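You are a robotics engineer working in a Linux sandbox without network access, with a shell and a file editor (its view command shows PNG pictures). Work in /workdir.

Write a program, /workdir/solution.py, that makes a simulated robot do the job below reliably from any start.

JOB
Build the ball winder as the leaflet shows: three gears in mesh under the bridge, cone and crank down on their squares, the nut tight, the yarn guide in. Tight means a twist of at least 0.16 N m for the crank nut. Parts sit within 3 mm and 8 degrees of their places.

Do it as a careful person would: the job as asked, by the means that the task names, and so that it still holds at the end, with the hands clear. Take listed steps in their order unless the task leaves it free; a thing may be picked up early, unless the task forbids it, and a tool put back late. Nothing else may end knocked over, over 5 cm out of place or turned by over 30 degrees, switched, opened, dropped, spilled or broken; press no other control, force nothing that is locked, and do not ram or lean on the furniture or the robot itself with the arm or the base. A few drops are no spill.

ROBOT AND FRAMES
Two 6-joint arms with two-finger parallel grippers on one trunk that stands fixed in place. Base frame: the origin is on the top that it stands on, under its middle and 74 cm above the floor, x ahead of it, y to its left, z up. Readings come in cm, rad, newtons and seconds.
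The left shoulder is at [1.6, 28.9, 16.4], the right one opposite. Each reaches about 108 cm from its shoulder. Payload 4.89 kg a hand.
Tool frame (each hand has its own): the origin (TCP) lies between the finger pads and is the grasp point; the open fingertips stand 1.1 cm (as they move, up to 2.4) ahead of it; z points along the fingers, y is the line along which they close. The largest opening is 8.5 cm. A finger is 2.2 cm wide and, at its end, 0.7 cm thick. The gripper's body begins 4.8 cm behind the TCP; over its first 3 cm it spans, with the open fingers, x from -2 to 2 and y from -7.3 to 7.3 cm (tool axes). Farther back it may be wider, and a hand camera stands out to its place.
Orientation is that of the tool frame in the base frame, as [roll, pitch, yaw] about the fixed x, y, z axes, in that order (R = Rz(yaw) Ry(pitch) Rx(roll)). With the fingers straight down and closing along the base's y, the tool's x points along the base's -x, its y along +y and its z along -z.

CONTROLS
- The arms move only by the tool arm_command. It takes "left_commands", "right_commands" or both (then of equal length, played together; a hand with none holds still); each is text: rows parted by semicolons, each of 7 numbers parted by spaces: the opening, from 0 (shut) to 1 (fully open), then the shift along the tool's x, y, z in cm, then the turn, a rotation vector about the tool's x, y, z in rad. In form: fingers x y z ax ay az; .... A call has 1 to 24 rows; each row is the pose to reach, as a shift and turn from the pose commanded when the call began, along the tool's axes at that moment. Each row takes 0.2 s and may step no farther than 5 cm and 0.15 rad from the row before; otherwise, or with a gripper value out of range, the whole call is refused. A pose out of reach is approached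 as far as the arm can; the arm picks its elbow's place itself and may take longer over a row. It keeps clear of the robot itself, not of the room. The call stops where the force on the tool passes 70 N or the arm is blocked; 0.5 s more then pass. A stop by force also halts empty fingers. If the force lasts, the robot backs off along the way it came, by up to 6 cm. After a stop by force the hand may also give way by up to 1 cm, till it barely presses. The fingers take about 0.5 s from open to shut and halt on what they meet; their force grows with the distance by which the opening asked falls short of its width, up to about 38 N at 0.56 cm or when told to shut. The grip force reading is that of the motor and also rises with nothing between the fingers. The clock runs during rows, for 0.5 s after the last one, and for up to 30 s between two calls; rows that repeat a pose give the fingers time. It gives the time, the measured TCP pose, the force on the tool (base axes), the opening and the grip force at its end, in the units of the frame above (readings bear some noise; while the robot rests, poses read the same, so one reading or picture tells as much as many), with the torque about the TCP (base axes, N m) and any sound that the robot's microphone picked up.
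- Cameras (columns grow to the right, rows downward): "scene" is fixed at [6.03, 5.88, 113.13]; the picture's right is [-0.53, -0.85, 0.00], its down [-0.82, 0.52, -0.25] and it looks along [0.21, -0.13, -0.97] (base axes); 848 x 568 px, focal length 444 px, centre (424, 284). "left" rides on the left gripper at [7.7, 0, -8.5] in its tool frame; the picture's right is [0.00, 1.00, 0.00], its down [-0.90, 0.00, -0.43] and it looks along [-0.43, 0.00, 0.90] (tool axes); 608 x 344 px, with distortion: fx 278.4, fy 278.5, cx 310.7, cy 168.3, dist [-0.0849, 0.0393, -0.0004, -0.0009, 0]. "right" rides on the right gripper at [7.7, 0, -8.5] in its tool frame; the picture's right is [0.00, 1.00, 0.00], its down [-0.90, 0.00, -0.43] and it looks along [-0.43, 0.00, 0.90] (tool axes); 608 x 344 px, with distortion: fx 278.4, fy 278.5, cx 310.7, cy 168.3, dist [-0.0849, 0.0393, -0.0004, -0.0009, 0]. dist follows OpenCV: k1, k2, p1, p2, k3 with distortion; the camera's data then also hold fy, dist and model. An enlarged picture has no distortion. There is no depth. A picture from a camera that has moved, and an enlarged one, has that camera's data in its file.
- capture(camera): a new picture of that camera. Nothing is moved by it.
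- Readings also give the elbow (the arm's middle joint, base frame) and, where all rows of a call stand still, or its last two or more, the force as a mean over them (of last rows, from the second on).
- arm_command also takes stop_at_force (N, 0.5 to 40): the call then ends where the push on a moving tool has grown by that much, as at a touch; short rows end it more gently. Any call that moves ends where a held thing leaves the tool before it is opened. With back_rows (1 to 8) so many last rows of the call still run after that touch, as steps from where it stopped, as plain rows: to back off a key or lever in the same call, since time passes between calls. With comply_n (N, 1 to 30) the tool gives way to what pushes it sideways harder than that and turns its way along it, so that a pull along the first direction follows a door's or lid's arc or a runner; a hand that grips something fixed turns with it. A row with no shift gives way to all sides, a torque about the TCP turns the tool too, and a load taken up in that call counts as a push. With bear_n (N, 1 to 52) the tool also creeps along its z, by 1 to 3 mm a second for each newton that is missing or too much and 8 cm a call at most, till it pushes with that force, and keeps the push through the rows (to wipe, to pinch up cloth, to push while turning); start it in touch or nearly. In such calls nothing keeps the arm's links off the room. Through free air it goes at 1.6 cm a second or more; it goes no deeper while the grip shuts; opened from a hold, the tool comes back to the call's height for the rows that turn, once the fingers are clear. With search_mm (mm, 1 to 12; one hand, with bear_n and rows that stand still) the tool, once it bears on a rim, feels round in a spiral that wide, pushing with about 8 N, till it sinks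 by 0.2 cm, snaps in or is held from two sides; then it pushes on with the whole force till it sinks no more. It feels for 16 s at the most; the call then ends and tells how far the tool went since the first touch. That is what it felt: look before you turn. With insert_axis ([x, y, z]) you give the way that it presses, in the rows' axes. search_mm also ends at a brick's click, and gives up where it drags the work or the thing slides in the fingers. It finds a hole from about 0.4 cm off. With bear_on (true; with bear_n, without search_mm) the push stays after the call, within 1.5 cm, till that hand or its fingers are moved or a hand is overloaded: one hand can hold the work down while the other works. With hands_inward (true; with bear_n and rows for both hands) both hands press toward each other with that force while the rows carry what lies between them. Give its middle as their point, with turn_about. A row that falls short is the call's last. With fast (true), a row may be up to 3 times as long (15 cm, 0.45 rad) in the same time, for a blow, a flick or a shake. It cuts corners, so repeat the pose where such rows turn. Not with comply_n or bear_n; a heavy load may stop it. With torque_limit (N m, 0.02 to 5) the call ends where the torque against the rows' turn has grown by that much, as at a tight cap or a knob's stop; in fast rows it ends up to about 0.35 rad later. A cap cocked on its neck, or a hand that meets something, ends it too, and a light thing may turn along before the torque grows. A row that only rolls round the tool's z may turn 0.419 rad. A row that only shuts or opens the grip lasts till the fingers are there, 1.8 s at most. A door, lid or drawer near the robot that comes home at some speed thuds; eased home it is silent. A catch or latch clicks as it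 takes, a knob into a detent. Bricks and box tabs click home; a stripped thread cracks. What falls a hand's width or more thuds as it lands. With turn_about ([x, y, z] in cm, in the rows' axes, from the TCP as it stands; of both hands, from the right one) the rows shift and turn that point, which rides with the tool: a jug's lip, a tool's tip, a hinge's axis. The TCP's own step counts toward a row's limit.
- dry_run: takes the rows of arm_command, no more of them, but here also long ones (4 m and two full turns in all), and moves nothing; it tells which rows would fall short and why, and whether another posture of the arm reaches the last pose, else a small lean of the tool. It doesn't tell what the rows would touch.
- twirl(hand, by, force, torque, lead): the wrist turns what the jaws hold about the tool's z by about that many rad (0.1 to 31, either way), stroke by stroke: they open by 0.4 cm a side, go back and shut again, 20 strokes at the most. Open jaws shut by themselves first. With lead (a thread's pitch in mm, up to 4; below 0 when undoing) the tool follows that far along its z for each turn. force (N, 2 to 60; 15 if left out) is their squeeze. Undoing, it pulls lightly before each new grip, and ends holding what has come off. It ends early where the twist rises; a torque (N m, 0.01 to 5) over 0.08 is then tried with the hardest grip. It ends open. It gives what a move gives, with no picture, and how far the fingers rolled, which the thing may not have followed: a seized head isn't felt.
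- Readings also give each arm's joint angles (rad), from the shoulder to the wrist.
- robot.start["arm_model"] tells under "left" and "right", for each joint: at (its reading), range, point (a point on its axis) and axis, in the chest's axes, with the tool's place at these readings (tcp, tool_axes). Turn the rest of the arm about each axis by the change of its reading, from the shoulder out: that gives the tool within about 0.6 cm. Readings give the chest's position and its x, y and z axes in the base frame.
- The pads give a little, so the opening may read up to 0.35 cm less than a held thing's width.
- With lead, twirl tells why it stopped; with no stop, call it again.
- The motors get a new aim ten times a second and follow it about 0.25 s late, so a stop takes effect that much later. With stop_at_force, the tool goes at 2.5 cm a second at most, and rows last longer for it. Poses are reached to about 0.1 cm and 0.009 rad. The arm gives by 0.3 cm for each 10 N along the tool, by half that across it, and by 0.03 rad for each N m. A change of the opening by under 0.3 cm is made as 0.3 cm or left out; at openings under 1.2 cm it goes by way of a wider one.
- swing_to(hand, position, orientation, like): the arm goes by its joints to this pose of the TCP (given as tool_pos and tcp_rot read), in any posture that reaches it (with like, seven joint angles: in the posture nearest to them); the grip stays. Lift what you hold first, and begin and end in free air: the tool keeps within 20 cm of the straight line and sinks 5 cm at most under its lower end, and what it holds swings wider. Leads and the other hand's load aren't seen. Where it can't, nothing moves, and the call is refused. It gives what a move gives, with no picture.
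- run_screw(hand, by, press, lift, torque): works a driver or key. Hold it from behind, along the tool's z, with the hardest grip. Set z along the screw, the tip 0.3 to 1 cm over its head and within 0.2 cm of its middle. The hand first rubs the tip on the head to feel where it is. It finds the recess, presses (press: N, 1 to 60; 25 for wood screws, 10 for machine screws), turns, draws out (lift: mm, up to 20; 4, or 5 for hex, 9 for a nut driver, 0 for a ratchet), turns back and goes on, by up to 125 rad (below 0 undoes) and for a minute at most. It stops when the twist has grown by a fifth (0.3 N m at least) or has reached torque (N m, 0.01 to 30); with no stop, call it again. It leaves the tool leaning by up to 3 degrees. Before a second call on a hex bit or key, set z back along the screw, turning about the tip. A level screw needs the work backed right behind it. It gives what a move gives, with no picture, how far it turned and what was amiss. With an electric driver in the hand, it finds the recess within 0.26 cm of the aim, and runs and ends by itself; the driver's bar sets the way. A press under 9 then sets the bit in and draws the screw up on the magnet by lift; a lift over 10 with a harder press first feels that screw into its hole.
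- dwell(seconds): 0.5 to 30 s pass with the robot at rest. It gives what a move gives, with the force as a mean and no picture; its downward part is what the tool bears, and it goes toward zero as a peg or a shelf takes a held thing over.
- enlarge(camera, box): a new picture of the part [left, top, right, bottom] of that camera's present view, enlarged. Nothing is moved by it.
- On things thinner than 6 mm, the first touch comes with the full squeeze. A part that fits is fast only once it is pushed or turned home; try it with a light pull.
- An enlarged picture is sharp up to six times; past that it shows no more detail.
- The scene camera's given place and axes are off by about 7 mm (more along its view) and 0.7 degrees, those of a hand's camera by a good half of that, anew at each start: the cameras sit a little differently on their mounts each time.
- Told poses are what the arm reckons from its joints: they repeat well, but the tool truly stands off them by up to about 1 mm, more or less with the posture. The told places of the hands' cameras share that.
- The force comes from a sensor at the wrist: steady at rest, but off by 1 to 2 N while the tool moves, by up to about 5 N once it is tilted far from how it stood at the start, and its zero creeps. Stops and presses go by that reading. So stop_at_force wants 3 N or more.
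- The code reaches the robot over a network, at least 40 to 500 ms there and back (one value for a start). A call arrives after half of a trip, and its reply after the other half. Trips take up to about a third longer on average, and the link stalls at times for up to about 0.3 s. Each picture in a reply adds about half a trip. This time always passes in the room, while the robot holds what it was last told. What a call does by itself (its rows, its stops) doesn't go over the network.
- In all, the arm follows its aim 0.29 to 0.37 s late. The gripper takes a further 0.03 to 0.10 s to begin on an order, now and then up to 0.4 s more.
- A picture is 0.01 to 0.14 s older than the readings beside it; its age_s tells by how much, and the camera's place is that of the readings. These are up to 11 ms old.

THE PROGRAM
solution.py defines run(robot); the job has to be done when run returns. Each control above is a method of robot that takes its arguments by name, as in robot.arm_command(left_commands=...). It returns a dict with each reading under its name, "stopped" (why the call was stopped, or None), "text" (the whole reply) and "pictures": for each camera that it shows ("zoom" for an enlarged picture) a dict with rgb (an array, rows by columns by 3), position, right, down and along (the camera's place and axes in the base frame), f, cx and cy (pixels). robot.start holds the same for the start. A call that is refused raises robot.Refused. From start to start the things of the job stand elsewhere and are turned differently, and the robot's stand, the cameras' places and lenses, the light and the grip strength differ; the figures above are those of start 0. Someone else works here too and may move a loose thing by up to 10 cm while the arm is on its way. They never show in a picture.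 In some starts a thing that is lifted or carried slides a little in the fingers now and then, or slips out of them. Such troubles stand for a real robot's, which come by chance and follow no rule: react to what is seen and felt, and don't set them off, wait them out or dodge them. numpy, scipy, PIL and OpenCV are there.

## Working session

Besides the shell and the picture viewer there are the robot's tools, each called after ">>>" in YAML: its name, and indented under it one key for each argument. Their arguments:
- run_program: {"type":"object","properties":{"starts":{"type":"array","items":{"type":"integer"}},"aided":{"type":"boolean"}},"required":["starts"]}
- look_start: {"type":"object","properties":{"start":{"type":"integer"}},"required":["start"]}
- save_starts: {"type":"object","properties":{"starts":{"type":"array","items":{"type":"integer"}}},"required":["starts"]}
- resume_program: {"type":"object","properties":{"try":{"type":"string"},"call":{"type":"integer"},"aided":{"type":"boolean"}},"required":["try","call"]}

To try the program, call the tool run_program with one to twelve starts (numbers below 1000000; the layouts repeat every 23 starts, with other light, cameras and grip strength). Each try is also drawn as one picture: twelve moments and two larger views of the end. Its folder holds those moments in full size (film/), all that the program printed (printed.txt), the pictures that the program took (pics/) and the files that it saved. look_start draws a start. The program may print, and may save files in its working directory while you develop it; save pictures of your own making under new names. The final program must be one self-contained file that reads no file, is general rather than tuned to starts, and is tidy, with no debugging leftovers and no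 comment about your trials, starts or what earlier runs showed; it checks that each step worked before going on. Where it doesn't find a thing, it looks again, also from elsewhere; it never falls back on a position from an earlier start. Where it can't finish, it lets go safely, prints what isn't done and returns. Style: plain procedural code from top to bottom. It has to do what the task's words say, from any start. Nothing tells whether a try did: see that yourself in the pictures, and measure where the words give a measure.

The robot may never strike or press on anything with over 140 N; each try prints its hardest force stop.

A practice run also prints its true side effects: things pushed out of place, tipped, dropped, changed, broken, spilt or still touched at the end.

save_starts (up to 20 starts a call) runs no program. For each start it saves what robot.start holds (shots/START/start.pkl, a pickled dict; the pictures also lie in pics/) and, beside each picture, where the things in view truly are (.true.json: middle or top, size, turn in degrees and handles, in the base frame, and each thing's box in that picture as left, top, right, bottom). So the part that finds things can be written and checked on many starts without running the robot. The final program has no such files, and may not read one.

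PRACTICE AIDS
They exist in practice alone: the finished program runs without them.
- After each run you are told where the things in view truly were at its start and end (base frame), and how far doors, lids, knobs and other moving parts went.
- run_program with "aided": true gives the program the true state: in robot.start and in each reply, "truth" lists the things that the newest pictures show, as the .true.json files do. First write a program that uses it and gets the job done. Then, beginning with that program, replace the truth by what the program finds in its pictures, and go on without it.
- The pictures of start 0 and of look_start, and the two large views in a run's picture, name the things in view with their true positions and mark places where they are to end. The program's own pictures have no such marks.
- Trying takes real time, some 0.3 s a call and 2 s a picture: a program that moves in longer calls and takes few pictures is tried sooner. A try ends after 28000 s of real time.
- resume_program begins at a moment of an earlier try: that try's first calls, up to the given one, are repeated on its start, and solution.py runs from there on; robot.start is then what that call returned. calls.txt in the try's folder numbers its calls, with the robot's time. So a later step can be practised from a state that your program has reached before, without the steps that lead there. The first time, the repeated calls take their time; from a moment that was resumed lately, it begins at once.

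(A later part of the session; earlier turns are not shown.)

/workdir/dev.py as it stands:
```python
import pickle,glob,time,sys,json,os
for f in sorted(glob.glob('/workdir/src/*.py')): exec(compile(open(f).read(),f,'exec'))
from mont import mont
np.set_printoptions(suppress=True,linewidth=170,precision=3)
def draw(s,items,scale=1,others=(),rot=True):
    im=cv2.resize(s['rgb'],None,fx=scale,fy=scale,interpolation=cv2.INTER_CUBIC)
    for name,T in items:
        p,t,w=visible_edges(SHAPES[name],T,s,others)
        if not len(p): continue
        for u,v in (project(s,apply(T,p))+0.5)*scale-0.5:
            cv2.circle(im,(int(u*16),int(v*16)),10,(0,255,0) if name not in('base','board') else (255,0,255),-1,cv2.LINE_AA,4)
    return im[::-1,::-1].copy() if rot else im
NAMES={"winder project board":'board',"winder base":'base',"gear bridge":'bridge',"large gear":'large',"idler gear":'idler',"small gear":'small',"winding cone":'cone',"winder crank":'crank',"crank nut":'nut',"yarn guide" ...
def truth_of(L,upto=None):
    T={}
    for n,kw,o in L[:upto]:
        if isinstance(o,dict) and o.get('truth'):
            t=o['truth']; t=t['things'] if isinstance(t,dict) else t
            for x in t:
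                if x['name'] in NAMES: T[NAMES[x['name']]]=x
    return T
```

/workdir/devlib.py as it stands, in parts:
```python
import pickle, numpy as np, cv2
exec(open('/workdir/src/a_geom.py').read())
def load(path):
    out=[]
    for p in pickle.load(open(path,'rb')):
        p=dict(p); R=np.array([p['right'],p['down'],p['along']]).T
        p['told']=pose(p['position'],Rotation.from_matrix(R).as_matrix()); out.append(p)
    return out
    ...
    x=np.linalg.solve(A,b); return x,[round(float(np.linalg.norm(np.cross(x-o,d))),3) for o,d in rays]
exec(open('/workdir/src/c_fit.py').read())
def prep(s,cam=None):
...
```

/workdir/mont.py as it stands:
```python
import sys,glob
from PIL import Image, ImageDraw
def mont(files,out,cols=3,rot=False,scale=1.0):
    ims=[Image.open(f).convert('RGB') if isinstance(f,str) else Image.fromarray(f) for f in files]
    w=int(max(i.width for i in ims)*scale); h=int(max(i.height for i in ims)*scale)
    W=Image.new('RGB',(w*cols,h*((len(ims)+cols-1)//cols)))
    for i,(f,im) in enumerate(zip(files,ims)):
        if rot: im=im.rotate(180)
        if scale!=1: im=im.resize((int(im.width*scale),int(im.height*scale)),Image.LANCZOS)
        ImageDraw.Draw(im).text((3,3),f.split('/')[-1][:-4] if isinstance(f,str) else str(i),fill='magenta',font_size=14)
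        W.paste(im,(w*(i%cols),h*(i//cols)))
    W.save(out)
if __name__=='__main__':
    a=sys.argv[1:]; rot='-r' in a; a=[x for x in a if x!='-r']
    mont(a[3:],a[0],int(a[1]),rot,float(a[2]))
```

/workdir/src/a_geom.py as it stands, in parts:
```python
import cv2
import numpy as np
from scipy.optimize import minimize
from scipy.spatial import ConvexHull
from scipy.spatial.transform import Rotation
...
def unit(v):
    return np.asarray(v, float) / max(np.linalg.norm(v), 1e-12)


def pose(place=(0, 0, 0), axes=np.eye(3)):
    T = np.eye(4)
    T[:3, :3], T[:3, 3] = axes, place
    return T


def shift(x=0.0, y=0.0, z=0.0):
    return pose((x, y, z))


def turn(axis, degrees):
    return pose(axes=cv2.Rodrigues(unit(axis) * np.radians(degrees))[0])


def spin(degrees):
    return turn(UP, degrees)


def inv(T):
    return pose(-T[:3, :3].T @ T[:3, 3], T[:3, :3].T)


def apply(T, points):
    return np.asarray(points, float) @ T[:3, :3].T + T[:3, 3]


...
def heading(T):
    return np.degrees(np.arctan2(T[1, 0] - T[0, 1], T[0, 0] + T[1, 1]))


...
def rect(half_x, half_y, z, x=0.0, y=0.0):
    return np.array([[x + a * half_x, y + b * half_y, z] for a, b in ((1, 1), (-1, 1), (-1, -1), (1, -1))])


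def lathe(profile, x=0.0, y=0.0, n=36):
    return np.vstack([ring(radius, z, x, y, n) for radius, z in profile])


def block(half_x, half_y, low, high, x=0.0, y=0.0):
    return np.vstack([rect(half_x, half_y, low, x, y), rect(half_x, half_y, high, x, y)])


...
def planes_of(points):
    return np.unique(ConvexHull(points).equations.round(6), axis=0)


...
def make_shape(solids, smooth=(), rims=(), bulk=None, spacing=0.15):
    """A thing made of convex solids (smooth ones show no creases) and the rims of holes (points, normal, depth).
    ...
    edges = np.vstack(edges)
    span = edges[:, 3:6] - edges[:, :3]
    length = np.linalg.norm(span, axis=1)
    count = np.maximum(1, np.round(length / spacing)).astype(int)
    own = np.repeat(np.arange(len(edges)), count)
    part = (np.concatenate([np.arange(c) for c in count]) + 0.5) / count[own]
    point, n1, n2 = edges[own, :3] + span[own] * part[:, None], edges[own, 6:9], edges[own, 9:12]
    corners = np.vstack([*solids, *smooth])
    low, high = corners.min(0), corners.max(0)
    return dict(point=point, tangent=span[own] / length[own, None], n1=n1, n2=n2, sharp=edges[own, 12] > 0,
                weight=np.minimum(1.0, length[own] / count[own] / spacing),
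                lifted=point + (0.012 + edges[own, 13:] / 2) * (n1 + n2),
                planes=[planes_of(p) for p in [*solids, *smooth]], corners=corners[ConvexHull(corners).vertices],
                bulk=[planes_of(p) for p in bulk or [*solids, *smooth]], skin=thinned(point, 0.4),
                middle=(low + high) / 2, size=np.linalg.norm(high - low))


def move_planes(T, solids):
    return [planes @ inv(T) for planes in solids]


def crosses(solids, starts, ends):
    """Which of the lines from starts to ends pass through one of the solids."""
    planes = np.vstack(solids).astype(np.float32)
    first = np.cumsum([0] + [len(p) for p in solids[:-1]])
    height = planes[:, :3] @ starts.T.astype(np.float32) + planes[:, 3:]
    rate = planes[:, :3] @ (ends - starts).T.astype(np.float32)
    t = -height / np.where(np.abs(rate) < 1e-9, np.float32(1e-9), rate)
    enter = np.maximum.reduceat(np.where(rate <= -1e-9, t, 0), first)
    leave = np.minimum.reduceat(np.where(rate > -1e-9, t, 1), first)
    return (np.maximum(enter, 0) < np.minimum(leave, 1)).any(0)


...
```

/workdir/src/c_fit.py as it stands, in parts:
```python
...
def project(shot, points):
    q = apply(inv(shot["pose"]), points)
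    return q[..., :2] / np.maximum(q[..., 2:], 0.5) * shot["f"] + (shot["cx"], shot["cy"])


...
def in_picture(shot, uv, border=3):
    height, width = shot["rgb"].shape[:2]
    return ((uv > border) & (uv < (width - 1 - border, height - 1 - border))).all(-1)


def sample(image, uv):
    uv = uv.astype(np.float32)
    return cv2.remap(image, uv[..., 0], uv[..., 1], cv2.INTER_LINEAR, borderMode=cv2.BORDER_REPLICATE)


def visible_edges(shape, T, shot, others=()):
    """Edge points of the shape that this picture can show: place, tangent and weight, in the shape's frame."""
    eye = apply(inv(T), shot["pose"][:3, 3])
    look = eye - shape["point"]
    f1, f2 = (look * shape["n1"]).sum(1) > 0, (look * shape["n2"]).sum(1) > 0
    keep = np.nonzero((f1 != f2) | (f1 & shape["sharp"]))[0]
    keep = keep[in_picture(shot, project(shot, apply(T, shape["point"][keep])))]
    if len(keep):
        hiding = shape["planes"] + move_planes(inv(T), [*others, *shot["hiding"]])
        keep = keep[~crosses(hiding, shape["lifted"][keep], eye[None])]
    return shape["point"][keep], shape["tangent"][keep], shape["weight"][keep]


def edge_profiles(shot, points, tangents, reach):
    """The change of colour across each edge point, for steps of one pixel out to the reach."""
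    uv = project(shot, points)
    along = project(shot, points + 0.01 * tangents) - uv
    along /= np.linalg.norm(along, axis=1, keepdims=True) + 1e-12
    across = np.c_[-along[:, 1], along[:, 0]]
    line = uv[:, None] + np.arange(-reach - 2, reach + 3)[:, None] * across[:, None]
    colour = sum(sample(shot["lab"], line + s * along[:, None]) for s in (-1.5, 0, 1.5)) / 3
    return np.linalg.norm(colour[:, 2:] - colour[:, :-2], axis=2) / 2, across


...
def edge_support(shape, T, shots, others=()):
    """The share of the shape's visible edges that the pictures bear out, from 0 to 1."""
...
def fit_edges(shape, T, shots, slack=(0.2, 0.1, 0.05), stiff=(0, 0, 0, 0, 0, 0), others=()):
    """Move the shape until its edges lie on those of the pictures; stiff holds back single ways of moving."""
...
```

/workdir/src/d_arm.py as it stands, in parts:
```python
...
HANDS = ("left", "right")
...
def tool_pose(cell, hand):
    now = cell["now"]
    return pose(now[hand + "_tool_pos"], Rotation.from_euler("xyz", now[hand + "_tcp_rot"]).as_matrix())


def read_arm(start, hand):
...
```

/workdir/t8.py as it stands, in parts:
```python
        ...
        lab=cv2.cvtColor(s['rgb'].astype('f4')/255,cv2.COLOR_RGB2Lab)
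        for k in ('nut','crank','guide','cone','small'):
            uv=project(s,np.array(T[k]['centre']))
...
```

View /workdir/v/a.png

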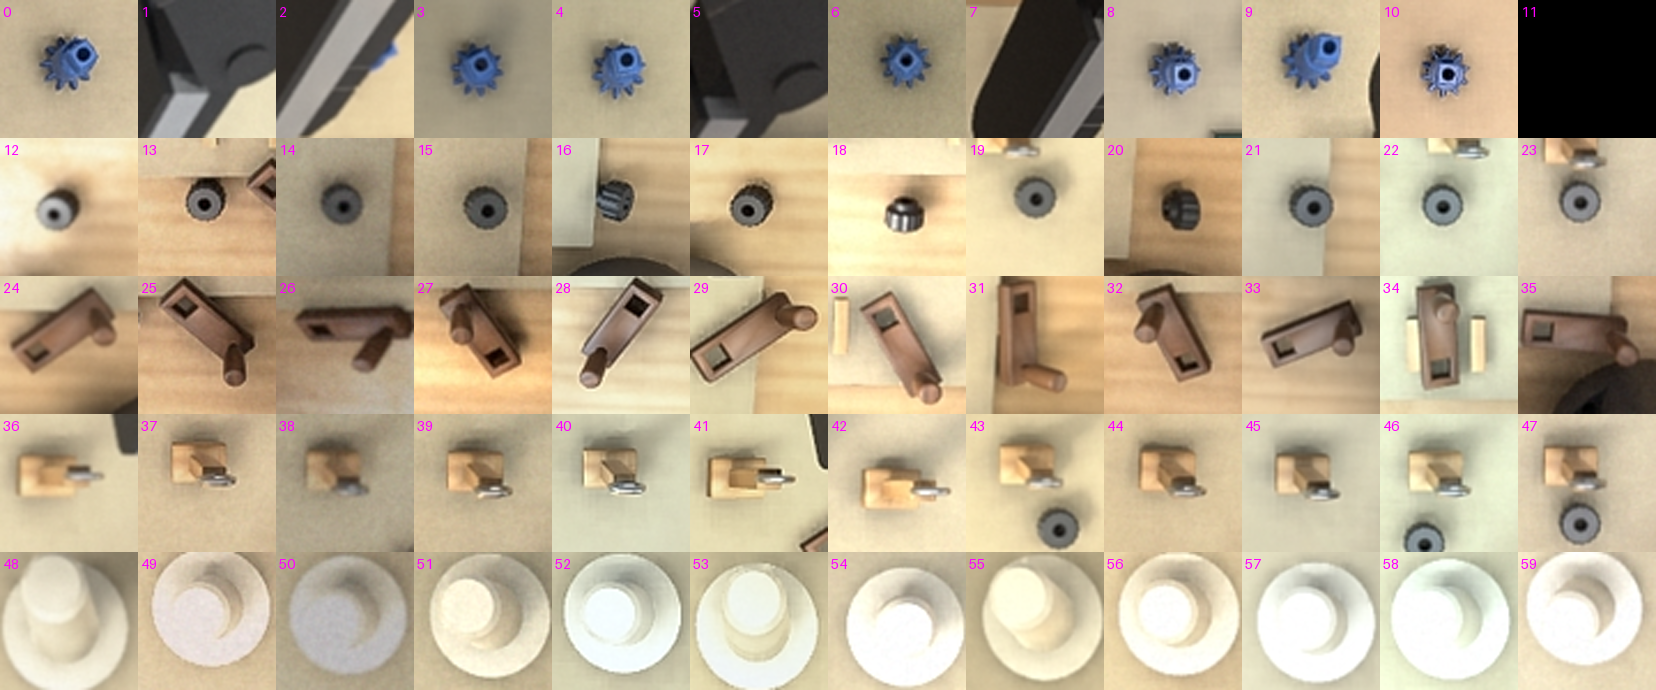

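```bash
cd /workdir && python3 - <<'E'
s=open('src/a_geom.py').read()
old=s[s.index("def crosses"):]
new='''def stacked(solids):
    return np.vstack(solids).astype(np.float32), np.cumsum([0] + [len(p) for p in solids[:-1]])


def crosses(solids, starts, ends):
    """Which of the lines from starts to ends pass through one of the solids."""
    planes, first = stacked(solids)
    height = planes[:, :3] @ starts.T.astype(np.float32) + planes[:, 3:]
    rate = planes[:, :3] @ (ends - starts).T.astype(np.float32)
    t = -height / np.where(np.abs(rate) < 1e-9, np.float32(1e-9), rate)
    enter = np.maximum.reduceat(np.where(rate <= -1e-9, t, 0), first)
    leave = np.minimum.reduceat(np.where(rate > -1e-9, t, 1), first)
    return (np.maximum(enter, 0) < np.minimum(leave, 1)).any(0)


def clearance(solids, points):
    """How far each point stays outside all of the solids (below 0: inside one)."""
    planes, first = stacked(solids)
    return np.maximum.reduceat(planes[:, :3] @ points.T.astype(np.float32) + planes[:, 3:], first).min(0)


'''
s=s.replace(old,new).replace("import cv2\n","from functools import lru_cache\n\nimport cv2\n",1).replace("from scipy.optimize import minimize\n","")
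open('src/a_geom.py','w').write(s)

s=open('src/c_fit.py').read()
old=s[s.index("def visible_edges"):s.index("def edge_profiles")]
new='''def visible_edges(shape, T, shot, others=(), most=700):
    """Edge points of the shape that this picture can show: place, tangent and weight, in the shape's frame."""
    eye = apply(inv(T), shot["pose"][:3, 3])
    f1, f2 = shape["n1"] @ eye > shape["level1"], shape["n2"] @ eye > shape["level2"]
    keep = np.nonzero((f1 != f2) | (f1 & shape["sharp"]))[0]
    keep = keep[in_picture(shot, project(shot, apply(T, shape["point"][keep])))]
    stride = 1 + len(keep) // (2 * most)
    keep = keep[::stride]
    if len(keep):
        hiding = shape["planes"] + move_planes(inv(T), [*others, *shot["hiding"]])
        keep = keep[~crosses(hiding, shape["lifted"][keep], eye[None])]
    return shape["point"][keep], shape["tangent"][keep], shape["weight"][keep] * stride


'''
s=s.replace(old,new)
s+='''

def edge_fields(shot, scale):
    """For eight directions, how much each pixel of the shrunk picture looks like an edge across that direction."""
    lab = cv2.resize(shot["lab"], None, fx=scale, fy=scale, interpolation=cv2.INTER_AREA)
    gx, gy = cv2.Sobel(lab, -1, 1, 0) / 8, cv2.Sobel(lab, -1, 0, 1) / 8
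    total = (gx ** 2 + gy ** 2).sum(2) + 1e-6
    ways = np.arange(8) * np.pi / 8
    fields = [total / (total + 8) * (((gx * np.cos(a) + gy * np.sin(a)) ** 2).sum(2) / total) ** 3 for a in ways]
    return np.array([np.pad(cv2.GaussianBlur(f.astype(np.float32), (0, 0), 0.6), 1) for f in fields])


def best_matches(shape, guesses, shots, radius, step, others=(), ways=np.eye(3)[:2]):
    """Slide each guess along two ways and rate how its edges meet those of the pictures: (rating, pose), best first."""
    line = np.arange(-round(radius / step), round(radius / step) + 1) * step
    grid = np.array([(a, b) for a in line for b in line if np.hypot(a, b) <= radius + step / 2]) @ ways
    middle = apply(guesses[0], shape["middle"])
    scales = [min(1.0, 1.3 * np.linalg.norm(middle - s["pose"][:3, 3]) / s["f"] / step) for s in shots]
    fields = [edge_fields(shot, scale) for shot, scale in zip(shots, scales)]
    found = []
    for T in guesses:
        rating, total = np.zeros(len(grid)), 0.0
        for shot, scale, field in zip(shots, scales, fields):
            points, tangents, weight = visible_edges(shape, T, shot, others, 110)
            if len(points):
                points = apply(T, points)
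                along = project(shot, points + 0.01 * tangents @ T[:3, :3].T) - project(shot, points)
                way = np.round(np.arctan2(along[:, 0], -along[:, 1]) * 8 / np.pi).astype(int) % 8
                x, y, z = (apply(inv(shot["pose"]), points).T[:, None] + (grid @ shot["pose"][:3, :3]).T[..., None])
                zoom = scale * shot["f"] / np.maximum(z, 0.5)
                u = np.clip(x * zoom + (shot["cx"] + 0.5) * scale + 1, 0, field.shape[2] - 1).astype(int)
                v = np.clip(y * zoom + (shot["cy"] + 0.5) * scale + 1, 0, field.shape[1] - 1).astype(int)
                rating += field[way, v, u] @ weight
                total += weight.sum()
        k = rating.argmax()
        found.append((rating[k] / (total + 2 * shape["size"]), pose(grid[k]) @ T))
    return sorted(found, key=lambda match: -match[0])


'''
open('src/c_fit.py','w').write(s)
s=open('src/a_geom.py').read()
s=s.replace('''                weight=np.minimum(1.0''','''                level1=(point * n1).sum(1), level2=(point * n2).sum(1),
                weight=np.minimum(1.0''')
open('src/a_geom.py','w').write(s)
s=open('src/d_arm.py').read()
open('src/d_arm.py','w').write(s.lstrip('\n')+'\n\n')
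E
cat > src/e_room.py <<'E'
# ---------------------------------------------------------------- room to move in

def tips_ahead(width):
    """How far the fingertips stand ahead of the TCP at this opening."""
    return np.sqrt(5.75 ** 2 - (width / 2 - 0.55) ** 2) - 3.3


@lru_cache(maxsize=None)
def hand_shape(width):
    tip, gap = tips_ahead(width), width / 2
    finger = [(1.1, gap, gap + 0.7, tip), (1.1, gap, gap + 1.35, tip - 0.7), (1.1, gap, gap + 1.35, tip - 3.8)]
    links = [(1.4, gap, gap + 1.5, tip - 3.4), (2.0, gap, gap + 2.9, tip - 4.5), (2.0, 1.0, max(6.3, gap + 3), -7.0),
             (2.0, 1.0, max(6.3, gap + 3), -9.0)]
    solids = [np.vstack([rect(x, (outer - inner) / 2, z, 0, side * (outer + inner) / 2) for x, inner, outer, z in part])
              for part in (finger, links) for side in (1, -1)]
    solids += [block(2.0, 3.8, -8.0, -4.8), lathe([(3.9, -7.8), (4.5, -15.0), (4.5, -19.0)], n=12),
               block(1.3, 1.8, -12.8, -8.2, -5.0), block(3.0, 1.0, -14.0, -11.5, 6.0),
               block(1.9, 2.2, -12.5, -7.6, 8.6)]
    return make_shape(solids, spacing=0.8)


def furniture(cell):
    """The table, the feet of the arms, the camera's mast, and the ground behind the board where the leaflet leans."""
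    solids = [block(200, 200, -10, 0), lathe([(5.2, -1), (5.2, 90)], n=12), block(4.5, 3.2, 6, 12, 4.5)]
    solids += [lathe([(7.8, -1), (7.8, 3), (6.6, 9), (6.6, 23)], *cell["arm"][hand]["point"][0][:2], 16) for hand in HANDS]
    if "board" in cell["at"]:
        solids.append(apply(cell["at"]["board"], np.vstack([rect(11, 27, -1, 28.2), rect(7, 27, 27.5, 32.2)])))
    return [planes_of(points) for points in solids]


def gap_between(shape, T, other, U):
    """About the distance between two things (below 0: they overlap); 3 stands for any wider one."""
    gap = 3.0
    for a, b, relative in ((shape, other, inv(U) @ T), (other, shape, inv(T) @ U)):
        points = apply(relative, a["skin"])
        points = points[((points > b["corners"].min(0) - 3) & (points < b["corners"].max(0) + 3)).all(1)]
        if len(points):
            gap = min(gap, clearance(b["bulk"], points).min())
    return gap


def room_around(cell, shape, T, skip=()):
    gaps = [gap_between(shape, T, SHAPES[name], U) for name, U in cell["at"].items() if name not in skip]
    return min([clearance(cell["furniture"], apply(T, shape["skin"])).min(), *gaps])


def room_for_hand(cell, hand, T, width, skip=()):
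    """The free room around the hand at this pose, around its wrist and around what it holds."""
    name, grip = cell["held"].get(hand, (None, None))
    room = room_around(cell, hand_shape(round(width, 1)), T, (name, *skip))
    room = min(room, clearance(cell["furniture"], apply(T, [(0, 0, -24)]))[0] - 6)
    return min(room, room_around(cell, SHAPES[name], T @ grip, (name, *skip))) if name else room


def sight_blocks(cell, shots, name):
    """The other things that may stand between the cameras and this one."""
    return [planes for other, U in cell["at"].items() if other not in (name, "board")
            and any(in_picture(s, project(s, apply(U, SHAPES[other]["skin"]))).any() for s in shots)
            for planes in move_planes(U, SHAPES[other]["bulk"])] + cell["furniture"][1:]


def resting(cell, name, spot, R):
    """The pose of a thing that is turned like R and lies on the board or the table with its middle over the spot."""
    shape, R = SHAPES[name], R[:3, :3]
    T = pose(np.r_[spot[:2], 0] - R @ shape["middle"], R)
    if name in ("board", "base"):
        return pose((*T[:2, 3], 0), R)
    corners = apply(T, shape["corners"])
    over = np.abs(apply(inv(cell["at"]["board"]), corners)[:, :2]) < (16, 41) if "board" in cell["at"] else [[True]]
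    return shift(0, 0, (BOARD_TOP * np.all(over, 1) - corners[:, 2]).max()) @ T


E
cat > src/f_find.py <<'E'
# ---------------------------------------------------------------- finding things

# For each thing: the way in Lab in which its colour stands out, by about how much, and its breadth in cm.
LOOKS = dict(base=((-0.5, -1, -0.4), 20, 9), large=((-0.2, 1, 0), 35, 7), idler=((0, 0, 1), 25, 5),
             small=((-0.2, 0, -1), 40, 3.5), bridge=((0.2, 0.6, 0.8), 10, 5), cone=((1, -0.1, -0.8), 12, 8),
             crank=((-1, 0.5, -0.1), 22, 3.5), nut=((-1, -0.2, -0.4), 28, 2.8), guide=((-0.1, 0.6, 0.8), 10, 2.8))
# After how many degrees about its own axis a thing looks alike, and the step in which to try that turn.
REPEATS = dict(base=(360, 3), large=(15, 5), idler=(20, 5), small=(36, 9), bridge=(360, 3), cone=(1, 1),
               crank=(360, 10), nut=(1, 1), guide=(180, 15))
POSTURES = dict(upright=(0,), leaning=(12, 24, 36), fallen=(50, 65, 80, 90, 105, 125, 150, 180))


def new_shot(cell, picture, hand=None):
    axes = Rotation.from_matrix(np.array([picture[k] for k in ("right", "down", "along")]).T).as_matrix()
    told, tools = pose(picture["position"], axes), {h: tool_pose(cell, h) for h in HANDS}
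    lab = cv2.cvtColor(picture["rgb"].astype(np.float32) / 255, cv2.COLOR_RGB2Lab)
    hiding = [planes for h in HANDS for planes in
              move_planes(tools[h], hand_shape(round(cell["now"][h + "_width"], 1))["bulk"][:5 if h == hand else 9])]
    return dict(rgb=picture["rgb"], f=picture["f"], cx=picture["cx"], cy=picture["cy"], hiding=hiding, told=told,
                lab=cv2.GaussianBlur(lab, (0, 0), 0.8), pose=told @ cell["mount"].get(hand, np.eye(4)), hand=hand,
                tools=tools)


def orientations(name, posture):
    period, step = REPEATS[name]
    if posture == "fallen":
        step = max(step, period / 12)
    leans = [turn((np.cos(a), np.sin(a), 0), lean) for lean in POSTURES[posture]
             for a in np.linspace(0, 2 * np.pi, 1 + int(24 * np.sin(np.radians(lean)) + 0.5), endpoint=False)]
    return [lean @ spin(yaw) for lean in leans for yaw in np.arange(0, period, step)]


def guesses_at(cell, name, spot, posture):
    guesses = [resting(cell, name, spot, R) for R in orientations(name, posture)]
    raised = dict(bridge=0.8, guide=0.4).get(name, 0) if posture == "upright" else 0
    return [shift(0, 0, raised) @ T for T in guesses]


def coloured_spots(cell, name, shot):
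    """Places where the picture has a patch of about this thing's colour and breadth: (strength, place)."""
    way, usual, breadth = LOOKS[name]
    x, y = np.meshgrid(np.arange(2, 66, 0.4), np.arange(-62, 62, 0.4))
    ground = np.stack([x, y, np.full_like(x, 2.0)], -1)
    uv = project(shot, ground)
    value = sample(shot["lab"], uv) @ unit(way).astype(np.float32)
    around = cv2.medianBlur(np.clip(value - value.mean() + 128, 0, 255).astype(np.uint8), int(breadth * 3.5) * 2 + 1)
    contrast = cv2.GaussianBlur(value - value.mean() + 128 - around, (0, 0), breadth * 0.55) / usual
    peak = (contrast == cv2.dilate(contrast, np.ones((int(breadth * 3) + 1,) * 2))) & (contrast > 0.25)
    peak &= in_picture(shot, uv, 8)
    spots, strength = ground[peak], contrast[peak]
    if len(spots):
        blocks = sight_blocks(cell, [shot], name) + shot["hiding"]
        free = ~crosses([planes - (0, 0, 0, 0.15) for planes in blocks], spots, shot["pose"][None, :3, 3])
        spots, strength = spots[free], strength[free]
    return [(strength[k], spots[k]) for k in np.argsort(-strength)[:5]]


def sightings(cell, name, shots):
    """Where the wide pictures may show this thing: (merit, pose), the likeliest first."""
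    shape, seen = SHAPES[name], []
    for shot in shots:
        others = sight_blocks(cell, [shot], name)
        for strength, spot in coloured_spots(cell, name, shot):
            radius = dict(base=5.0, bridge=8.0, cone=4.0, guide=3.0).get(name, 2.0)
            guesses = guesses_at(cell, name, spot, "upright")
            rating, T = best_matches(shape, guesses, [shot], radius, max(0.25, radius / 14), others)[0]
            seen.append((rating * min(1.0, strength + 0.2), T))
    places = []
    for merit, T in sorted(seen, key=lambda sighting: -sighting[0]):
        same = [place for place in places
                if np.linalg.norm((apply(place[1], shape["middle"]) - apply(T, shape["middle"]))[:2]) < 3]
        if same:
            same[0][0] += 0.2 * merit
        else:
            places.append([merit, T])
    return sorted(places, key=lambda place: -place[0])


def find_board(cell, shots):
    """The board is the big sheet under the winder's base."""
    shape, best = SHAPES["board"], []
    for shot in shots:
        guesses = [pose(cell["at"]["base"][:3, 3]) @ spin(yaw) @ shift(8) for yaw in range(-12, 13, 2)]
        best.append(best_matches(shape, guesses, [shot], 12, 0.5, cell["furniture"][1:])[0][1])
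    fits = [fit_edges(shape, T, shots, (0.8, 0.4), FLAT, cell["furniture"][1:]) for T in best]
    return max(fits, key=lambda T: edge_support(shape, T, shots, cell["furniture"][1:]))


FLAT = (0, 0, 1e5, 1e6, 1e6, 0)
E
cat > t9.py <<'E'
exec(open('/workdir/dev.py').read())
def mkcell(start):
    cell=dict(now=start,arm={h:read_arm(start,h) for h in HANDS},at={},held={},mount={})
    cell['furniture']=furniture(cell); return cell
for d in sys.argv[1:]:
    st=int(d.split('start')[1])
    L=pickle.load(open(d+'/log.pkl','rb')); TR=truth_of(L)
    for f in glob.glob(f'shots/{st%23}/pics/*.true.json'):
        for x in json.load(open(f))['things']:
            if x['name'] in NAMES: TR.setdefault(NAMES[x['name']],x)
    cell=mkcell(L[0][2]); shots=[]
    for n,kw,o in L:
        if n=='enlarge': cell['now']=o; shots.append(new_shot(cell,o['pictures']['zoom'],kw['camera']))
    out=[]; t0=time.time()
    for name in ('base','board','large','idler','small','bridge','cone','crank','nut','guide'):
        t=time.time()
        if name=='board': c=[(1,find_board(cell,shots))]
        else: c=sightings(cell,name,shots)
        if not c: out.append(name+' NONE'); continue
        cell['at'][name]=c[0][1]; cell['furniture']=furniture(cell)
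        err=np.linalg.norm(apply(c[0][1],SHAPES[name]['middle'])[:2]-TR[name]['centre'][:2])
        out.append('%s %.1f%s %.2f/%.2f'%(name[:3],err,'!!!' if err>2 else '',c[0][0],c[1][0] if len(c)>1 else 0)+(' y%.0f'%heading(c[0][1]) if name in('base','bridge') else '')+(' (%.1fs)'%(time.time()-t) if st==0 else ''))
    print(st,' | '.join(out),'%.0fs'%(time.time()-t0),flush=True)
E
python3 t9.py runs/009_start*
```

```text
Traceback (most recent call last):
  File "/workdir/t9.py", line 13, in <module>
    if n=='enlarge': cell['now']=o; shots.append(new_shot(cell,o['pictures']['zoom'],kw['camera']))
                                                 ~~~~~~~~^^^^^^^^^^^^^^^^^^^^^^^^^^^^^^^^^^^^^^^^^
  File "/workdir/src/f_find.py", line 15, in new_shot
    told, tools = pose(picture["position"], axes), {h: tool_pose(cell, h) for h in HANDS}
                                                       ~~~~~~~~~^^^^^^^^^
  File "/workdir/src/d_arm.py", line 16, in tool_pose
    return pose(now[hand + "_tool_pos"], Rotation.from_euler("xyz", now[hand + "_tcp_rot"]).as_matrix())
                ~~~^^^^^^^^^^^^^^^^^^^^
KeyError: 'left_tool_pos'
```

```bash
cd /workdir && python3 - <<'E'
import pickle
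L=pickle.load(open('runs/009_start0/log.pkl','rb'))
for n,kw,o in L[3:6]: print(n,[k for k in o]); print(o['text'][:900]); 
print({k:v for k,v in L[4][2]['pictures']['zoom'].items() if k!='rgb'})
E
sed -i "s/if n=='enlarge': cell\['now'\]=o; shots/if n=='arm_command': cell['now']=o\n        if n=='enlarge': shots/" t9.py; python3 t9.py runs/009_start*
```

```text
arm_command ['stopped', 'text', 'time', 'left_tool_pos', 'left_tcp_rot', 'left_ft_force', 'left_moment', 'left_width', 'left_grasp_force', 'left_joint angles', 'left_elbow', 'right_tool_pos', 'right_tcp_rot', 'right_ft_force', 'right_moment', 'right_width', 'right_grasp_force', 'right_joint angles', 'right_elbow', "right joints allow a turn about the tool's z of", 'chest position', 'chest axes', 'truth', 'pictures']
time: 4.5
left_tool_pos: [54.99, 11.17, 36.01]
left_tcp_rot: [-3.142, 0.0, -3.14]
left_ft_force: [0.2, 0.4, -0.1]
left_moment: [-0.05, 0.03, 0.0]
left_width: 8.51
left_grasp_force: 0.1
left_joint angles: [0.328, 0.169, 0.0, 1.351, 1.52, 1.571, 0.33]
left_elbow: [12.61, 39.01, 58.3]
right_tool_pos: [40.85, -26.09, 34.86]
right_tcp_rot: [-3.141, -0.087, 3.14]
right_ft_force: [0.3, -0.7, -0.4]
right_moment: [0.08, 0.1, 0.01]
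right_width: 8.51
right_grasp_force: 0.1
right_joint angles: [0.068, -0.265, 0.0, 1.773, 1.422, 1.566, 0.068]
right_elbow: [-5.2, -42.11, 57.41]
right joints allow a turn about the tool's z of: [2.967, -2.967]
chest position: [0.01, -0.01, 16.39]
chest axes: [[1.0, -0.0001, 0.0], [0.0001, 1.0, 0.0], [0.0, 0.0, 1.0]]
enlarge ['stopped', 'text', '0.96 times; it has an f, cx and cy of its own', 'truth', 'pictures']
0.96 times; it has an f, cx and cy of its own
arm_command ['stopped', 'text', 'time', 'left_tool_pos', 'left_tcp_rot', 'left_ft_force', 'left_moment', 'left_width', 'left_grasp_force', 'left_joint angles', 'left_elbow', 'right_tool_pos', 'right_tcp_rot', 'right_ft_force', 'right_moment', 'right_width', 'right_grasp_force', 'right_joint angles', 'right_elbow', "left joints allow a turn about the tool's z of", 'chest position', 'chest axes', 'truth', 'pictures']
time: 6.7
left_tool_pos: [40.92, 26.0, 34.84]
left_tcp_rot: [-3.135, -0.084, -3.141]
left_ft_force: [0.2, 0.3, -0.2]
left_moment: [-0.03, 0.03, 0.01]
left_width: 8.51
left_grasp_force: 0.2
left_joint angles: [0.065, -0.267, 0.0, 1.777, 1.426, 1.559, 0.065]
left_elbow: [-5.2, 42.0, 57.41]
right_tool_pos: [40.92, -26.07, 34.87]
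right_tcp_rot: [-3.141, -0.087, 3.142]
right_ft_force: [0.5, -0.4, -0.2]
right_moment: [0.04, 0.11, 0.01]
right_width: 8.51
right_grasp_force: 0.1
right_joint angles: [0.066, -0.264, 0.0, 1.773, 1.422, 1.564, 0.068]
right_elbow: [-5.08, -42.0, 57.41]
left joints allow a turn about the tool's z of: [2.967, -2.967]
chest position: [0.02, -0.01, 16.39]
chest axes: [[1.0, 0.0001, 0.0], [-0.0001, 1.0, 0.0], [0.0, 0.0, 1.0]]
{'position': array([ 33.96, -26.01,  43.96]), 'right': array([ 0.001 ,  1.    , -0.0013]), 'down': array([ 9.365e-01, -5.000e-04,  3.507e-01]), 'along': array([ 0.3507, -0.0016, -0.9365]), 'f': 266.2, 'cx': 309.3, 'cy': 168.9, 'age_s': 0.103}
0 bas 5.2!!! 0.51/0.45 y180 (7.7s) | boa 0.1 1.00/0.00 (0.6s) | lar 0.5 0.29/0.17 (0.2s) | idl 0.2 0.35/0.28 (1.3s) | sma 1.0 0.62/0.29 (1.1s) | bri 0.6 1.37/0.67 y0 (9.5s) | con 0.3 0.62/0.18 (0.8s) | cra 42.0!!! 0.76/0.60 (2.8s) | nut 0.8 0.86/0.39 (1.4s) | gui 0.3 0.47/0.42 (2.0s) 27s
10 bas 5.1!!! 0.53/0.51 y180 | boa 0.7 1.00/0.00 | lar 0.9 0.37/0.17 | idl 0.8 0.33/0.25 | sma 1.1 0.41/0.26 | bri 0.8 1.44/0.48 y0 | con 0.9 0.51/0.21 | cra 1.0 0.58/0.50 | nut 1.2 0.67/0.44 | gui 1.1 0.52/0.43 30s
12 bas 5.7!!! 0.43/0.39 y180 | boa 0.9 1.00/0.00 | lar 0.8 0.23/0.14 | idl 0.7 0.34/0.32 | sma 0.7 0.39/0.26 | bri 0.6 1.74/0.34 y0 | con 0.5 0.77/0.18 | cra 31.2!!! 0.52/0.44 | nut 0.6 0.74/0.38 | gui 23.7!!! 0.40/0.40 25s
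14 bas 3.4!!! 0.42/0.38 y0 | boa 0.3 1.00/0.00 | lar 0.1 0.24/0.16 | idl 0.3 0.36/0.27 | sma 0.8 0.41/0.20 | bri 0.2 1.74/0.41 y0 | con 0.5 0.78/0.14 | cra 0.3 0.83/0.42 | nut 1.0 0.58/0.56 | gui 54.6!!! 0.55/0.52 22s
17 bas 3.8!!! 0.42/0.41 y0 | boa 0.4 1.00/0.00 | lar 0.6 0.27/0.14 | idl 0.6 0.34/0.33 | sma 0.2 0.61/0.21 | bri 0.2 1.80/0.42 y0 | con 0.3 0.66/0.20 | cra 0.1 0.59/0.44 | nut 0.1 0.74/0.55 | gui 0.4 0.47/0.43 23s
19 bas 3.8!!! 0.43/0.39 y0 | boa 0.3 1.00/0.00 | lar 0.4 0.28/0.15 | idl 0.3 0.37/0.28 | sma 0.4 0.62/0.21 | bri 0.2 1.66/0.39 y0 | con 0.9 0.81/0.18 | cra 1.1 0.72/0.44 | nut 0.3 0.73/0.45 | gui 0.7 0.44/0.43 27s
2 bas 4.2!!! 0.42/0.38 y0 | boa 0.4 1.00/0.00 | lar 0.2 0.22/0.14 | idl 0.1 0.32/0.27 | sma 0.4 0.46/0.24 | bri 0.4 1.66/0.44 y0 | con 0.2 0.61/0.25 | cra 0.8 0.80/0.35 | nut 1.0 0.88/0.47 | gui 0.3 0.44/0.37 25s
21 bas 3.4!!! 0.42/0.40 y0 | boa 0.4 1.00/0.00 | lar 0.4 0.32/0.15 | idl 0.4 0.36/0.30 | sma 0.2 0.38/0.22 | bri 0.7 1.46/0.43 y0 | con 0.6 0.54/0.16 | cra 13.6!!! 0.49/0.40 | nut 43.6!!! 0.39/0.37 | gui 51.3!!! 0.40/0.39 24s
3 bas 4.2!!! 0.42/0.41 y0 | boa 0.1 1.00/0.00 | lar 0.4 0.25/0.13 | idl 0.0 0.34/0.26 | sma 1.1 0.43/0.17 | bri 1.2 1.71/0.35 y0 | con 1.6 0.62/0.12 | cra 0.8 0.80/0.40 | nut 0.1 0.66/0.45 | gui 56.8!!! 0.44/0.40 24s
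4 bas 5.0!!! 0.42/0.39 y0 | boa 0.3 1.00/0.00 | lar 0.8 0.27/0.12 | idl 0.9 0.36/0.30 | sma 0.2 0.39/0.22 | bri 1.0 1.72/0.45 y0 | con 0.2 0.64/0.14 | cra 0.3 0.55/0.36 | nut 0.3 0.73/0.48 | gui 1.3 0.43/0.36 23s
6 bas 4.2!!! 0.43/0.38 y0 | boa 0.5 1.00/0.00 | lar 0.6 0.27/0.16 | idl 0.7 0.41/0.29 | sma 0.5 0.47/0.23 | bri 0.9 1.67/0.45 y0 | con 0.8 0.65/0.16 | cra 1.0 0.68/0.52 | nut 1.0 0.48/0.42 | gui 30.1!!! 0.49/0.45 27s
8 bas 6.3!!! 0.51/0.47 y180 | boa 0.7 1.00/0.00 | lar 0.9 0.32/0.21 | idl 0.6 0.34/0.29 | sma 0.4 0.41/0.32 | bri 0.4 1.35/0.31 y0 | con 0.3 0.76/0.16 | cra 0.5 0.73/0.59 | nut 0.1 0.89/0.51 | gui 0.0 0.53/0.43 28s
```

```bash
cd /workdir && python3 - <<'E'
s=open('src/a_geom.py').read()
s=s.replace('''    low, high = corners.min(0), corners.max(0)
''','''    low, high, bulk = corners.min(0), corners.max(0), bulk or [*solids, *smooth]
''').replace('''bulk=[planes_of(p) for p in bulk or [*solids, *smooth]], skin''','''lumps=bulk, bulk=[planes_of(p) for p in bulk], skin''')
open('src/a_geom.py','w').write(s)
s=open('src/f_find.py').read()
s=s.replace('''def sightings(''','''def silhouette(shape, T, shot):
    mask = np.zeros(shot["rgb"].shape[:2], np.uint8)
    for lump in shape["lumps"]:
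        outline = cv2.convexHull(np.round(project(shot, apply(T, lump)) * 8).astype(np.int32))
        cv2.fillConvexPoly(mask, outline, 1, shift=3)
    return mask


def standing_out(name, T, shot):
    """How well the colours inside and around the thing's outline bear it out, from 0 to 1."""
    way, usual, _ = LOOKS[name]
    mask = silhouette(SHAPES[name], T, shot)
    band = 0.3 * shot["f"] / np.linalg.norm(T[:3, 3] - shot["pose"][:3, 3])
    away = cv2.distanceTransform(1 - mask, cv2.DIST_L2, 3)
    inside, outside = shot["lab"][mask > 0], shot["lab"][(away > band) & (away < 3 * band)]
    if len(inside) < 30 or len(outside) < 30:
        return 0.0
    step = np.median(inside, 0) - np.median(outside, 0)
    cut = (np.median(outside, 0) + step / 2) @ unit(way)
    sorted_right = (inside @ unit(way) > cut).mean() + (outside @ unit(way) < cut).mean() - 1
    return max(0.0, sorted_right) * np.clip(step @ unit(way) / usual, 0, 1) * max(0.0, unit(step) @ unit(way)) ** 2


def sightings(''')
s=s.replace("radius = dict(base=5.0, bridge=8.0, cone=4.0, guide=3.0).get(name, 2.0)","radius = dict(base=9.0, bridge=8.0, cone=4.0, guide=3.0).get(name, 2.0)")
s=s.replace("seen.append((rating * min(1.0, strength + 0.2), T))","seen.append((rating * standing_out(name, T, shot), T))")
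s=s.replace("for strength, spot in coloured_spots","for spot in coloured_spots").replace("return [(strength[k], spots[k]) for k in np.argsort(-strength)[:5]]","return spots[np.argsort(-strength)[:5 if breadth < 5 else 2]]").replace("colour and breadth: (strength, place).","colour and breadth, the clearest first.")
s=s.replace("base=(360, 3), large","base=(360, 4), large").replace("bridge=(360, 3)","bridge=(360, 4)")
open('src/f_find.py','w').write(s)
E
python3 t9.py runs/009_start{0,2,3,4,6,8} > /tmp/o1 & python3 t9.py runs/009_start{10,12,14,17,19,21} > /tmp/o2; wait; cat /tmp/o1 /tmp/o2
```

```text
0 bas 0.8 0.43/0.01 y0 (4.2s) | boa 0.1 1.00/0.00 (1.1s) | lar 0.5 0.19/0.02 (0.6s) | idl 0.2 0.26/0.04 (1.2s) | sma 1.0 0.36/0.01 (1.1s) | bri 0.6 0.68/0.00 y0 (2.7s) | con 0.3 0.31/0.02 (0.4s) | cra 0.5 0.42/0.06 (2.5s) | nut 0.8 0.71/0.08 (1.6s) | gui 10.2!!! 0.02/0.01 (3.0s) 18s
2 bas 0.6 0.46/0.01 y0 | boa 0.4 1.00/0.00 | lar 0.2 0.10/0.00 | idl 0.5 0.24/0.03 | sma 0.4 0.27/0.02 | bri 0.4 0.70/0.00 y0 | con 0.4 0.35/0.03 | cra 0.8 0.54/0.11 | nut 1.0 0.74/0.13 | gui 40.1!!! 0.02/0.01 18s
3 bas 0.5 0.43/0.01 y0 | boa 0.1 1.00/0.00 | lar 0.4 0.21/0.00 | idl 0.0 0.25/0.03 | sma 1.1 0.24/0.02 | bri 1.2 0.66/0.00 y0 | con 0.2 0.31/0.01 | cra 0.8 0.51/0.08 | nut 0.1 0.54/0.04 | gui 39.7!!! 0.01/0.01 18s
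4 bas 0.7 0.34/0.01 y0 | boa 0.3 1.00/0.00 | lar 0.8 0.19/0.01 | idl 0.9 0.27/0.05 | sma 0.7 0.21/0.01 | bri 1.0 0.79/0.00 y0 | con 0.2 0.34/0.02 | cra 0.3 0.28/0.11 | nut 0.3 0.68/0.14 | gui 1.3 0.25/0.17 17s
6 bas 0.5 0.39/0.01 y0 | boa 0.5 1.00/0.00 | lar 0.6 0.22/0.00 | idl 0.7 0.29/0.06 | sma 0.3 0.29/0.01 | bri 0.6 0.77/0.00 y0 | con 0.3 0.38/0.01 | cra 1.0 0.52/0.09 | nut 1.0 0.40/0.04 | gui 1.8 0.14/0.02 18s
8 bas 0.8 0.53/0.02 y0 | boa 0.7 1.00/0.00 | lar 0.9 0.24/0.02 | idl 0.6 0.25/0.03 | sma 0.4 0.23/0.01 | bri 0.4 0.44/0.00 y0 | con 0.2 0.52/0.03 | cra 0.5 0.58/0.09 | nut 0.1 0.81/0.09 | gui 10.4!!! 0.03/0.03 16s
10 bas 1.2 0.55/0.01 y0 | boa 0.7 1.00/0.00 | lar 0.9 0.19/0.01 | idl 0.8 0.25/0.03 | sma 1.1 0.25/0.01 | bri 0.8 0.51/0.05 y0 | con 0.9 0.33/0.00 | cra 1.0 0.41/0.09 | nut 1.2 0.41/0.03 | gui 72.5!!! 0.05/0.04 18s
12 bas 0.2 0.41/0.00 y0 | boa 0.9 1.00/0.00 | lar 0.8 0.17/0.01 | idl 0.7 0.24/0.06 | sma 0.7 0.19/0.02 | bri 0.6 0.85/0.00 y0 | con 0.5 0.43/0.02 | cra 1.2 0.28/0.14 | nut 0.6 0.64/0.06 | gui 1.2 0.16/0.01 18s
14 bas 0.2 0.41/0.01 y0 | boa 0.3 1.00/0.00 | lar 0.1 0.17/0.00 | idl 0.3 0.26/0.05 | sma 0.8 0.23/0.02 | bri 0.6 0.65/0.00 y0 | con 0.4 0.46/0.01 | cra 0.3 0.54/0.08 | nut 1.0 0.50/0.29 | gui 37.9!!! 0.01/0.00 18s
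17 bas 0.7 0.43/0.02 y0 | boa 0.4 1.00/0.00 | lar 0.6 0.21/0.00 | idl 0.6 0.25/0.05 | sma 0.2 0.29/0.01 | bri 0.2 0.87/0.00 y0 | con 0.3 0.41/0.02 | cra 0.1 0.29/0.09 | nut 0.1 0.67/0.26 | gui 9.8!!! 0.14/0.01 17s
19 bas 0.8 0.46/0.07 y0 | boa 0.3 1.00/0.00 | lar 0.4 0.23/0.01 | idl 0.3 0.28/0.04 | sma 0.4 0.35/0.02 | bri 0.2 0.66/0.00 y0 | con 0.2 0.41/0.01 | cra 1.0 0.49/0.08 | nut 0.3 0.57/0.09 | gui 0.7 0.04/0.01 17s
21 bas 0.7 0.50/0.01 y0 | boa 0.4 1.00/0.00 | lar 0.4 0.21/0.00 | idl 0.4 0.25/0.04 | sma 0.2 0.21/0.01 | bri 0.7 0.53/0.05 y0 | con 0.6 0.36/0.02 | cra 13.6!!! 0.23/0.15 | nut 29.4!!! 0.03/0.01 | gui 10.0!!! 0.14/0.04 17s
```

```bash
cd /workdir && python3 - <<'E'
s=open('src/f_find.py').read()
old=s[s.index("def coloured_spots"):s.index("def silhouette")]
new='''def coloured_spots(cell, name, shot):
    """Places where the picture has a patch of about this thing's colour and breadth, the clearest first."""
    way, usual, breadth = LOOKS[name]
    x, y = np.meshgrid(np.arange(2, 66, 0.4), np.arange(-62, 62, 0.4))
    ground = np.stack([x, y, np.full_like(x, 2.0)], -1)
    uv = project(shot, ground)
    free = in_picture(shot, uv)
    if not free.any():
        return []
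    blocks = [planes - (0, 0, 0, 0.15) for planes in sight_blocks(cell, [shot], name) + shot["hiding"]]
    free[free] = ~np.concatenate([crosses(blocks, points, shot["pose"][None, :3, 3])
                                  for points in np.array_split(ground[free], 1 + free.sum() // 2000)])
    value = sample(shot["lab"], uv) @ unit(way).astype(np.float32)
    value = np.where(free, value - np.median(value[free]), 0) + 128 if free.any() else 0 * value
    around = cv2.medianBlur(np.clip(value, 0, 255).astype(np.uint8), int(breadth * 3.5) * 2 + 1)
    contrast = cv2.GaussianBlur((value - around) * free, (0, 0), breadth * 0.55) / usual
    peak = free & (contrast > 0.25) & (contrast == cv2.dilate(contrast, np.ones((int(breadth * 3) + 1,) * 2)))
    return ground[peak][np.argsort(-contrast[peak])[:5 if breadth < 5 else 2]]


'''
s=s.replace(old,new).replace('\n\nFLAT = (0, 0, 1e5, 1e6, 1e6, 0)\n','\n\n').replace('POSTURES = dict(','FLAT = (0, 0, 1e5, 1e6, 1e6, 0)\nPOSTURES = dict(')
open('src/f_find.py','w').write(s)
s=open('t9.py').read().replace("'crank','nut','guide'","'nut','crank'")
open('t9.py','w').write(s)
E
python3 t9.py runs/009_start{0,2,3,4,6,8} > /tmp/o1 & python3 t9.py runs/009_start{10,12,14,17,19,21} > /tmp/o2; wait; cat /tmp/o1 /tmp/o2
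```

```text
0 bas 0.8 0.46/0.00 y0 (6.3s) | boa 0.1 1.00/0.00 (1.2s) | lar 1.2 0.19/0.02 (2.3s) | idl 0.2 0.26/0.05 (2.1s) | sma 1.0 0.33/0.01 (2.3s) | bri 0.6 0.62/0.15 y0 (5.4s) | con 0.3 0.36/0.00 (3.1s) | nut 0.7 0.71/0.29 (3.4s) | cra 0.5 0.42/0.07 (4.4s) 30s
2 bas 0.4 0.45/0.02 y0 | boa 0.4 1.00/0.00 | lar 0.2 0.10/0.00 | idl 0.5 0.24/0.03 | sma 0.4 0.27/0.02 | bri 0.4 0.75/0.00 y0 | con 0.2 0.41/0.00 | nut 1.0 0.74/0.24 | cra 0.8 0.54/0.08 32s
3 bas 0.4 0.44/0.01 y0 | boa 0.1 1.00/0.00 | lar 0.4 0.21/0.00 | idl 0.1 0.27/0.04 | sma 1.1 0.24/0.01 | bri 0.3 0.68/0.15 y0 | con 0.2 0.36/0.00 | nut 0.1 0.54/0.28 | cra 0.8 0.50/0.08 31s
4 bas 0.7 0.35/0.01 y0 | boa 0.3 1.00/0.00 | lar 0.6 0.18/0.00 | idl 1.0 0.27/0.03 | sma 0.6 0.24/0.01 | bri 1.0 0.79/0.00 y0 | con 0.2 0.30/0.01 | nut 0.3 0.68/0.27 | cra 0.3 0.36/0.12 28s
6 bas 0.8 0.34/0.01 y0 | boa 0.5 1.00/0.00 | lar 0.6 0.24/0.00 | idl 0.7 0.29/0.05 | sma 0.3 0.32/0.01 | bri 0.6 0.78/0.00 y0 | con 0.3 0.42/0.01 | nut 1.0 0.40/0.26 | cra 1.0 0.51/0.09 30s
8 bas 0.8 0.53/0.02 y0 | boa 0.7 1.00/0.00 | lar 0.9 0.24/0.02 | idl 0.6 0.25/0.03 | sma 0.4 0.23/0.01 | bri 0.3 0.47/0.02 y0 | con 0.1 0.53/0.01 | nut 0.1 0.81/0.21 | cra 0.5 0.58/0.09 31s
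10 bas 0.9 0.60/0.01 y0 | boa 0.7 1.00/0.00 | lar 0.9 0.19/0.01 | idl 0.8 0.25/0.02 | sma 1.1 0.25/0.01 | bri 1.1 0.36/0.26 y0 | con 0.9 0.38/0.01 | nut 1.2 0.41/0.17 | cra 1.0 0.41/0.09 30s
12 bas 0.2 0.39/0.00 y0 | boa 0.9 1.00/0.00 | lar 1.0 0.17/0.00 | idl 0.7 0.25/0.05 | sma 0.7 0.19/0.02 | bri 0.6 0.85/0.00 y0 | con 0.4 0.38/0.03 | nut 0.6 0.64/0.35 | cra 1.2 0.30/0.10 31s
14 bas 0.2 0.41/0.02 y0 | boa 0.3 1.00/0.00 | lar 0.1 0.17/0.01 | idl 0.3 0.26/0.04 | sma 0.8 0.23/0.02 | bri 0.9 0.72/0.16 y0 | con 0.4 0.45/0.00 | nut 1.0 0.50/0.22 | cra 0.3 0.54/0.08 31s
17 bas 0.7 0.44/0.01 y0 | boa 0.4 1.00/0.00 | lar 0.6 0.21/0.01 | idl 0.6 0.25/0.05 | sma 0.1 0.23/0.01 | bri 0.2 0.87/0.00 y0 | con 0.3 0.41/0.00 | nut 0.1 0.78/0.29 | cra 1.3 0.12/0.09 29s
19 bas 0.8 0.46/0.01 y0 | boa 0.3 1.00/0.00 | lar 0.5 0.20/0.01 | idl 0.3 0.28/0.04 | sma 0.4 0.35/0.02 | bri 0.3 0.66/0.00 y0 | con 0.2 0.45/0.01 | nut 0.3 0.57/0.26 | cra 1.0 0.48/0.08 27s
21 bas 0.7 0.50/0.01 y0 | boa 0.4 1.00/0.00 | lar 0.6 0.21/0.00 | idl 0.4 0.25/0.05 | sma 0.2 0.21/0.01 | bri 0.5 0.52/0.00 y0 | con 0.5 0.48/0.02 | nut 0.6 0.48/0.16 | cra 13.6!!! 0.20/0.08 35s
```

```bash
cd /workdir && cat > t10.py <<'E'
exec(open('/workdir/t9.py').read().split('for d in sys')[0])
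ims=[]
for st in (21,17):
    L=pickle.load(open(f'runs/009_start{st}/log.pkl','rb')); TR=truth_of(L)
    cell=mkcell(L[0][2]); shots=[]
    for n,kw,o in L:
        if n=='arm_command': cell['now']=o
        if n=='enlarge': shots.append(new_shot(cell,o['pictures']['zoom'],kw['camera']))
    cell['at']['board']=shift(30.7,2,0); cell['at']['base']=shift(22.7,2,0); cell['furniture']=furniture(cell)
    s=shots[-1]; name='crank'; items=[]
    for spot in coloured_spots(cell,name,s):
        r,T=best_matches(SHAPES[name],guesses_at(cell,name,spot,'upright'),[s],2.0,0.25,sight_blocks(cell,[s],name))[0]
        print(spot,round(r,2),round(standing_out(name,T,s),2),T[:3,3]); items.append((name,T))
    ims.append(draw(s,items,2.5)[380:860,300:1100])
mont(ims,'v/a.png',2)
E
python3 t10.py
```

```text
[33.6 20.8  2. ] 0.18 0.37 [33.442 20.486  0.9  ]
[12. -4.  2.] 0.31 0.05 [ 9.45  -1.739  0.9  ]
[14.  -6.8  2. ] 0.3 0.3 [12.2   -6.811  0.9  ]
[ 10.  -53.6   2. ] 0.31 0.27 [  7.825 -57.135   0.   ]
[ 47.6 -39.6   2. ] 0.26 0.04 [ 46.142 -40.046   0.9  ]
[32.  17.2  2. ] 0.35 0.38 [31.75 21.55  0.9 ]
[  9.6 -54.    2. ] 0.32 0.28 [  7.675 -57.285   0.   ]
[ 13.6 -37.2   2. ] 0.25 0.03 [ 13.35 -40.8    0.9 ]
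[ 6.  -2.4  2. ] 0.23 0.25 [ 2.489 -4.2    0.   ]
[ 26.  -37.6   2. ] 0.25 0.03 [ 21.65 -37.35   0.9 ]
```

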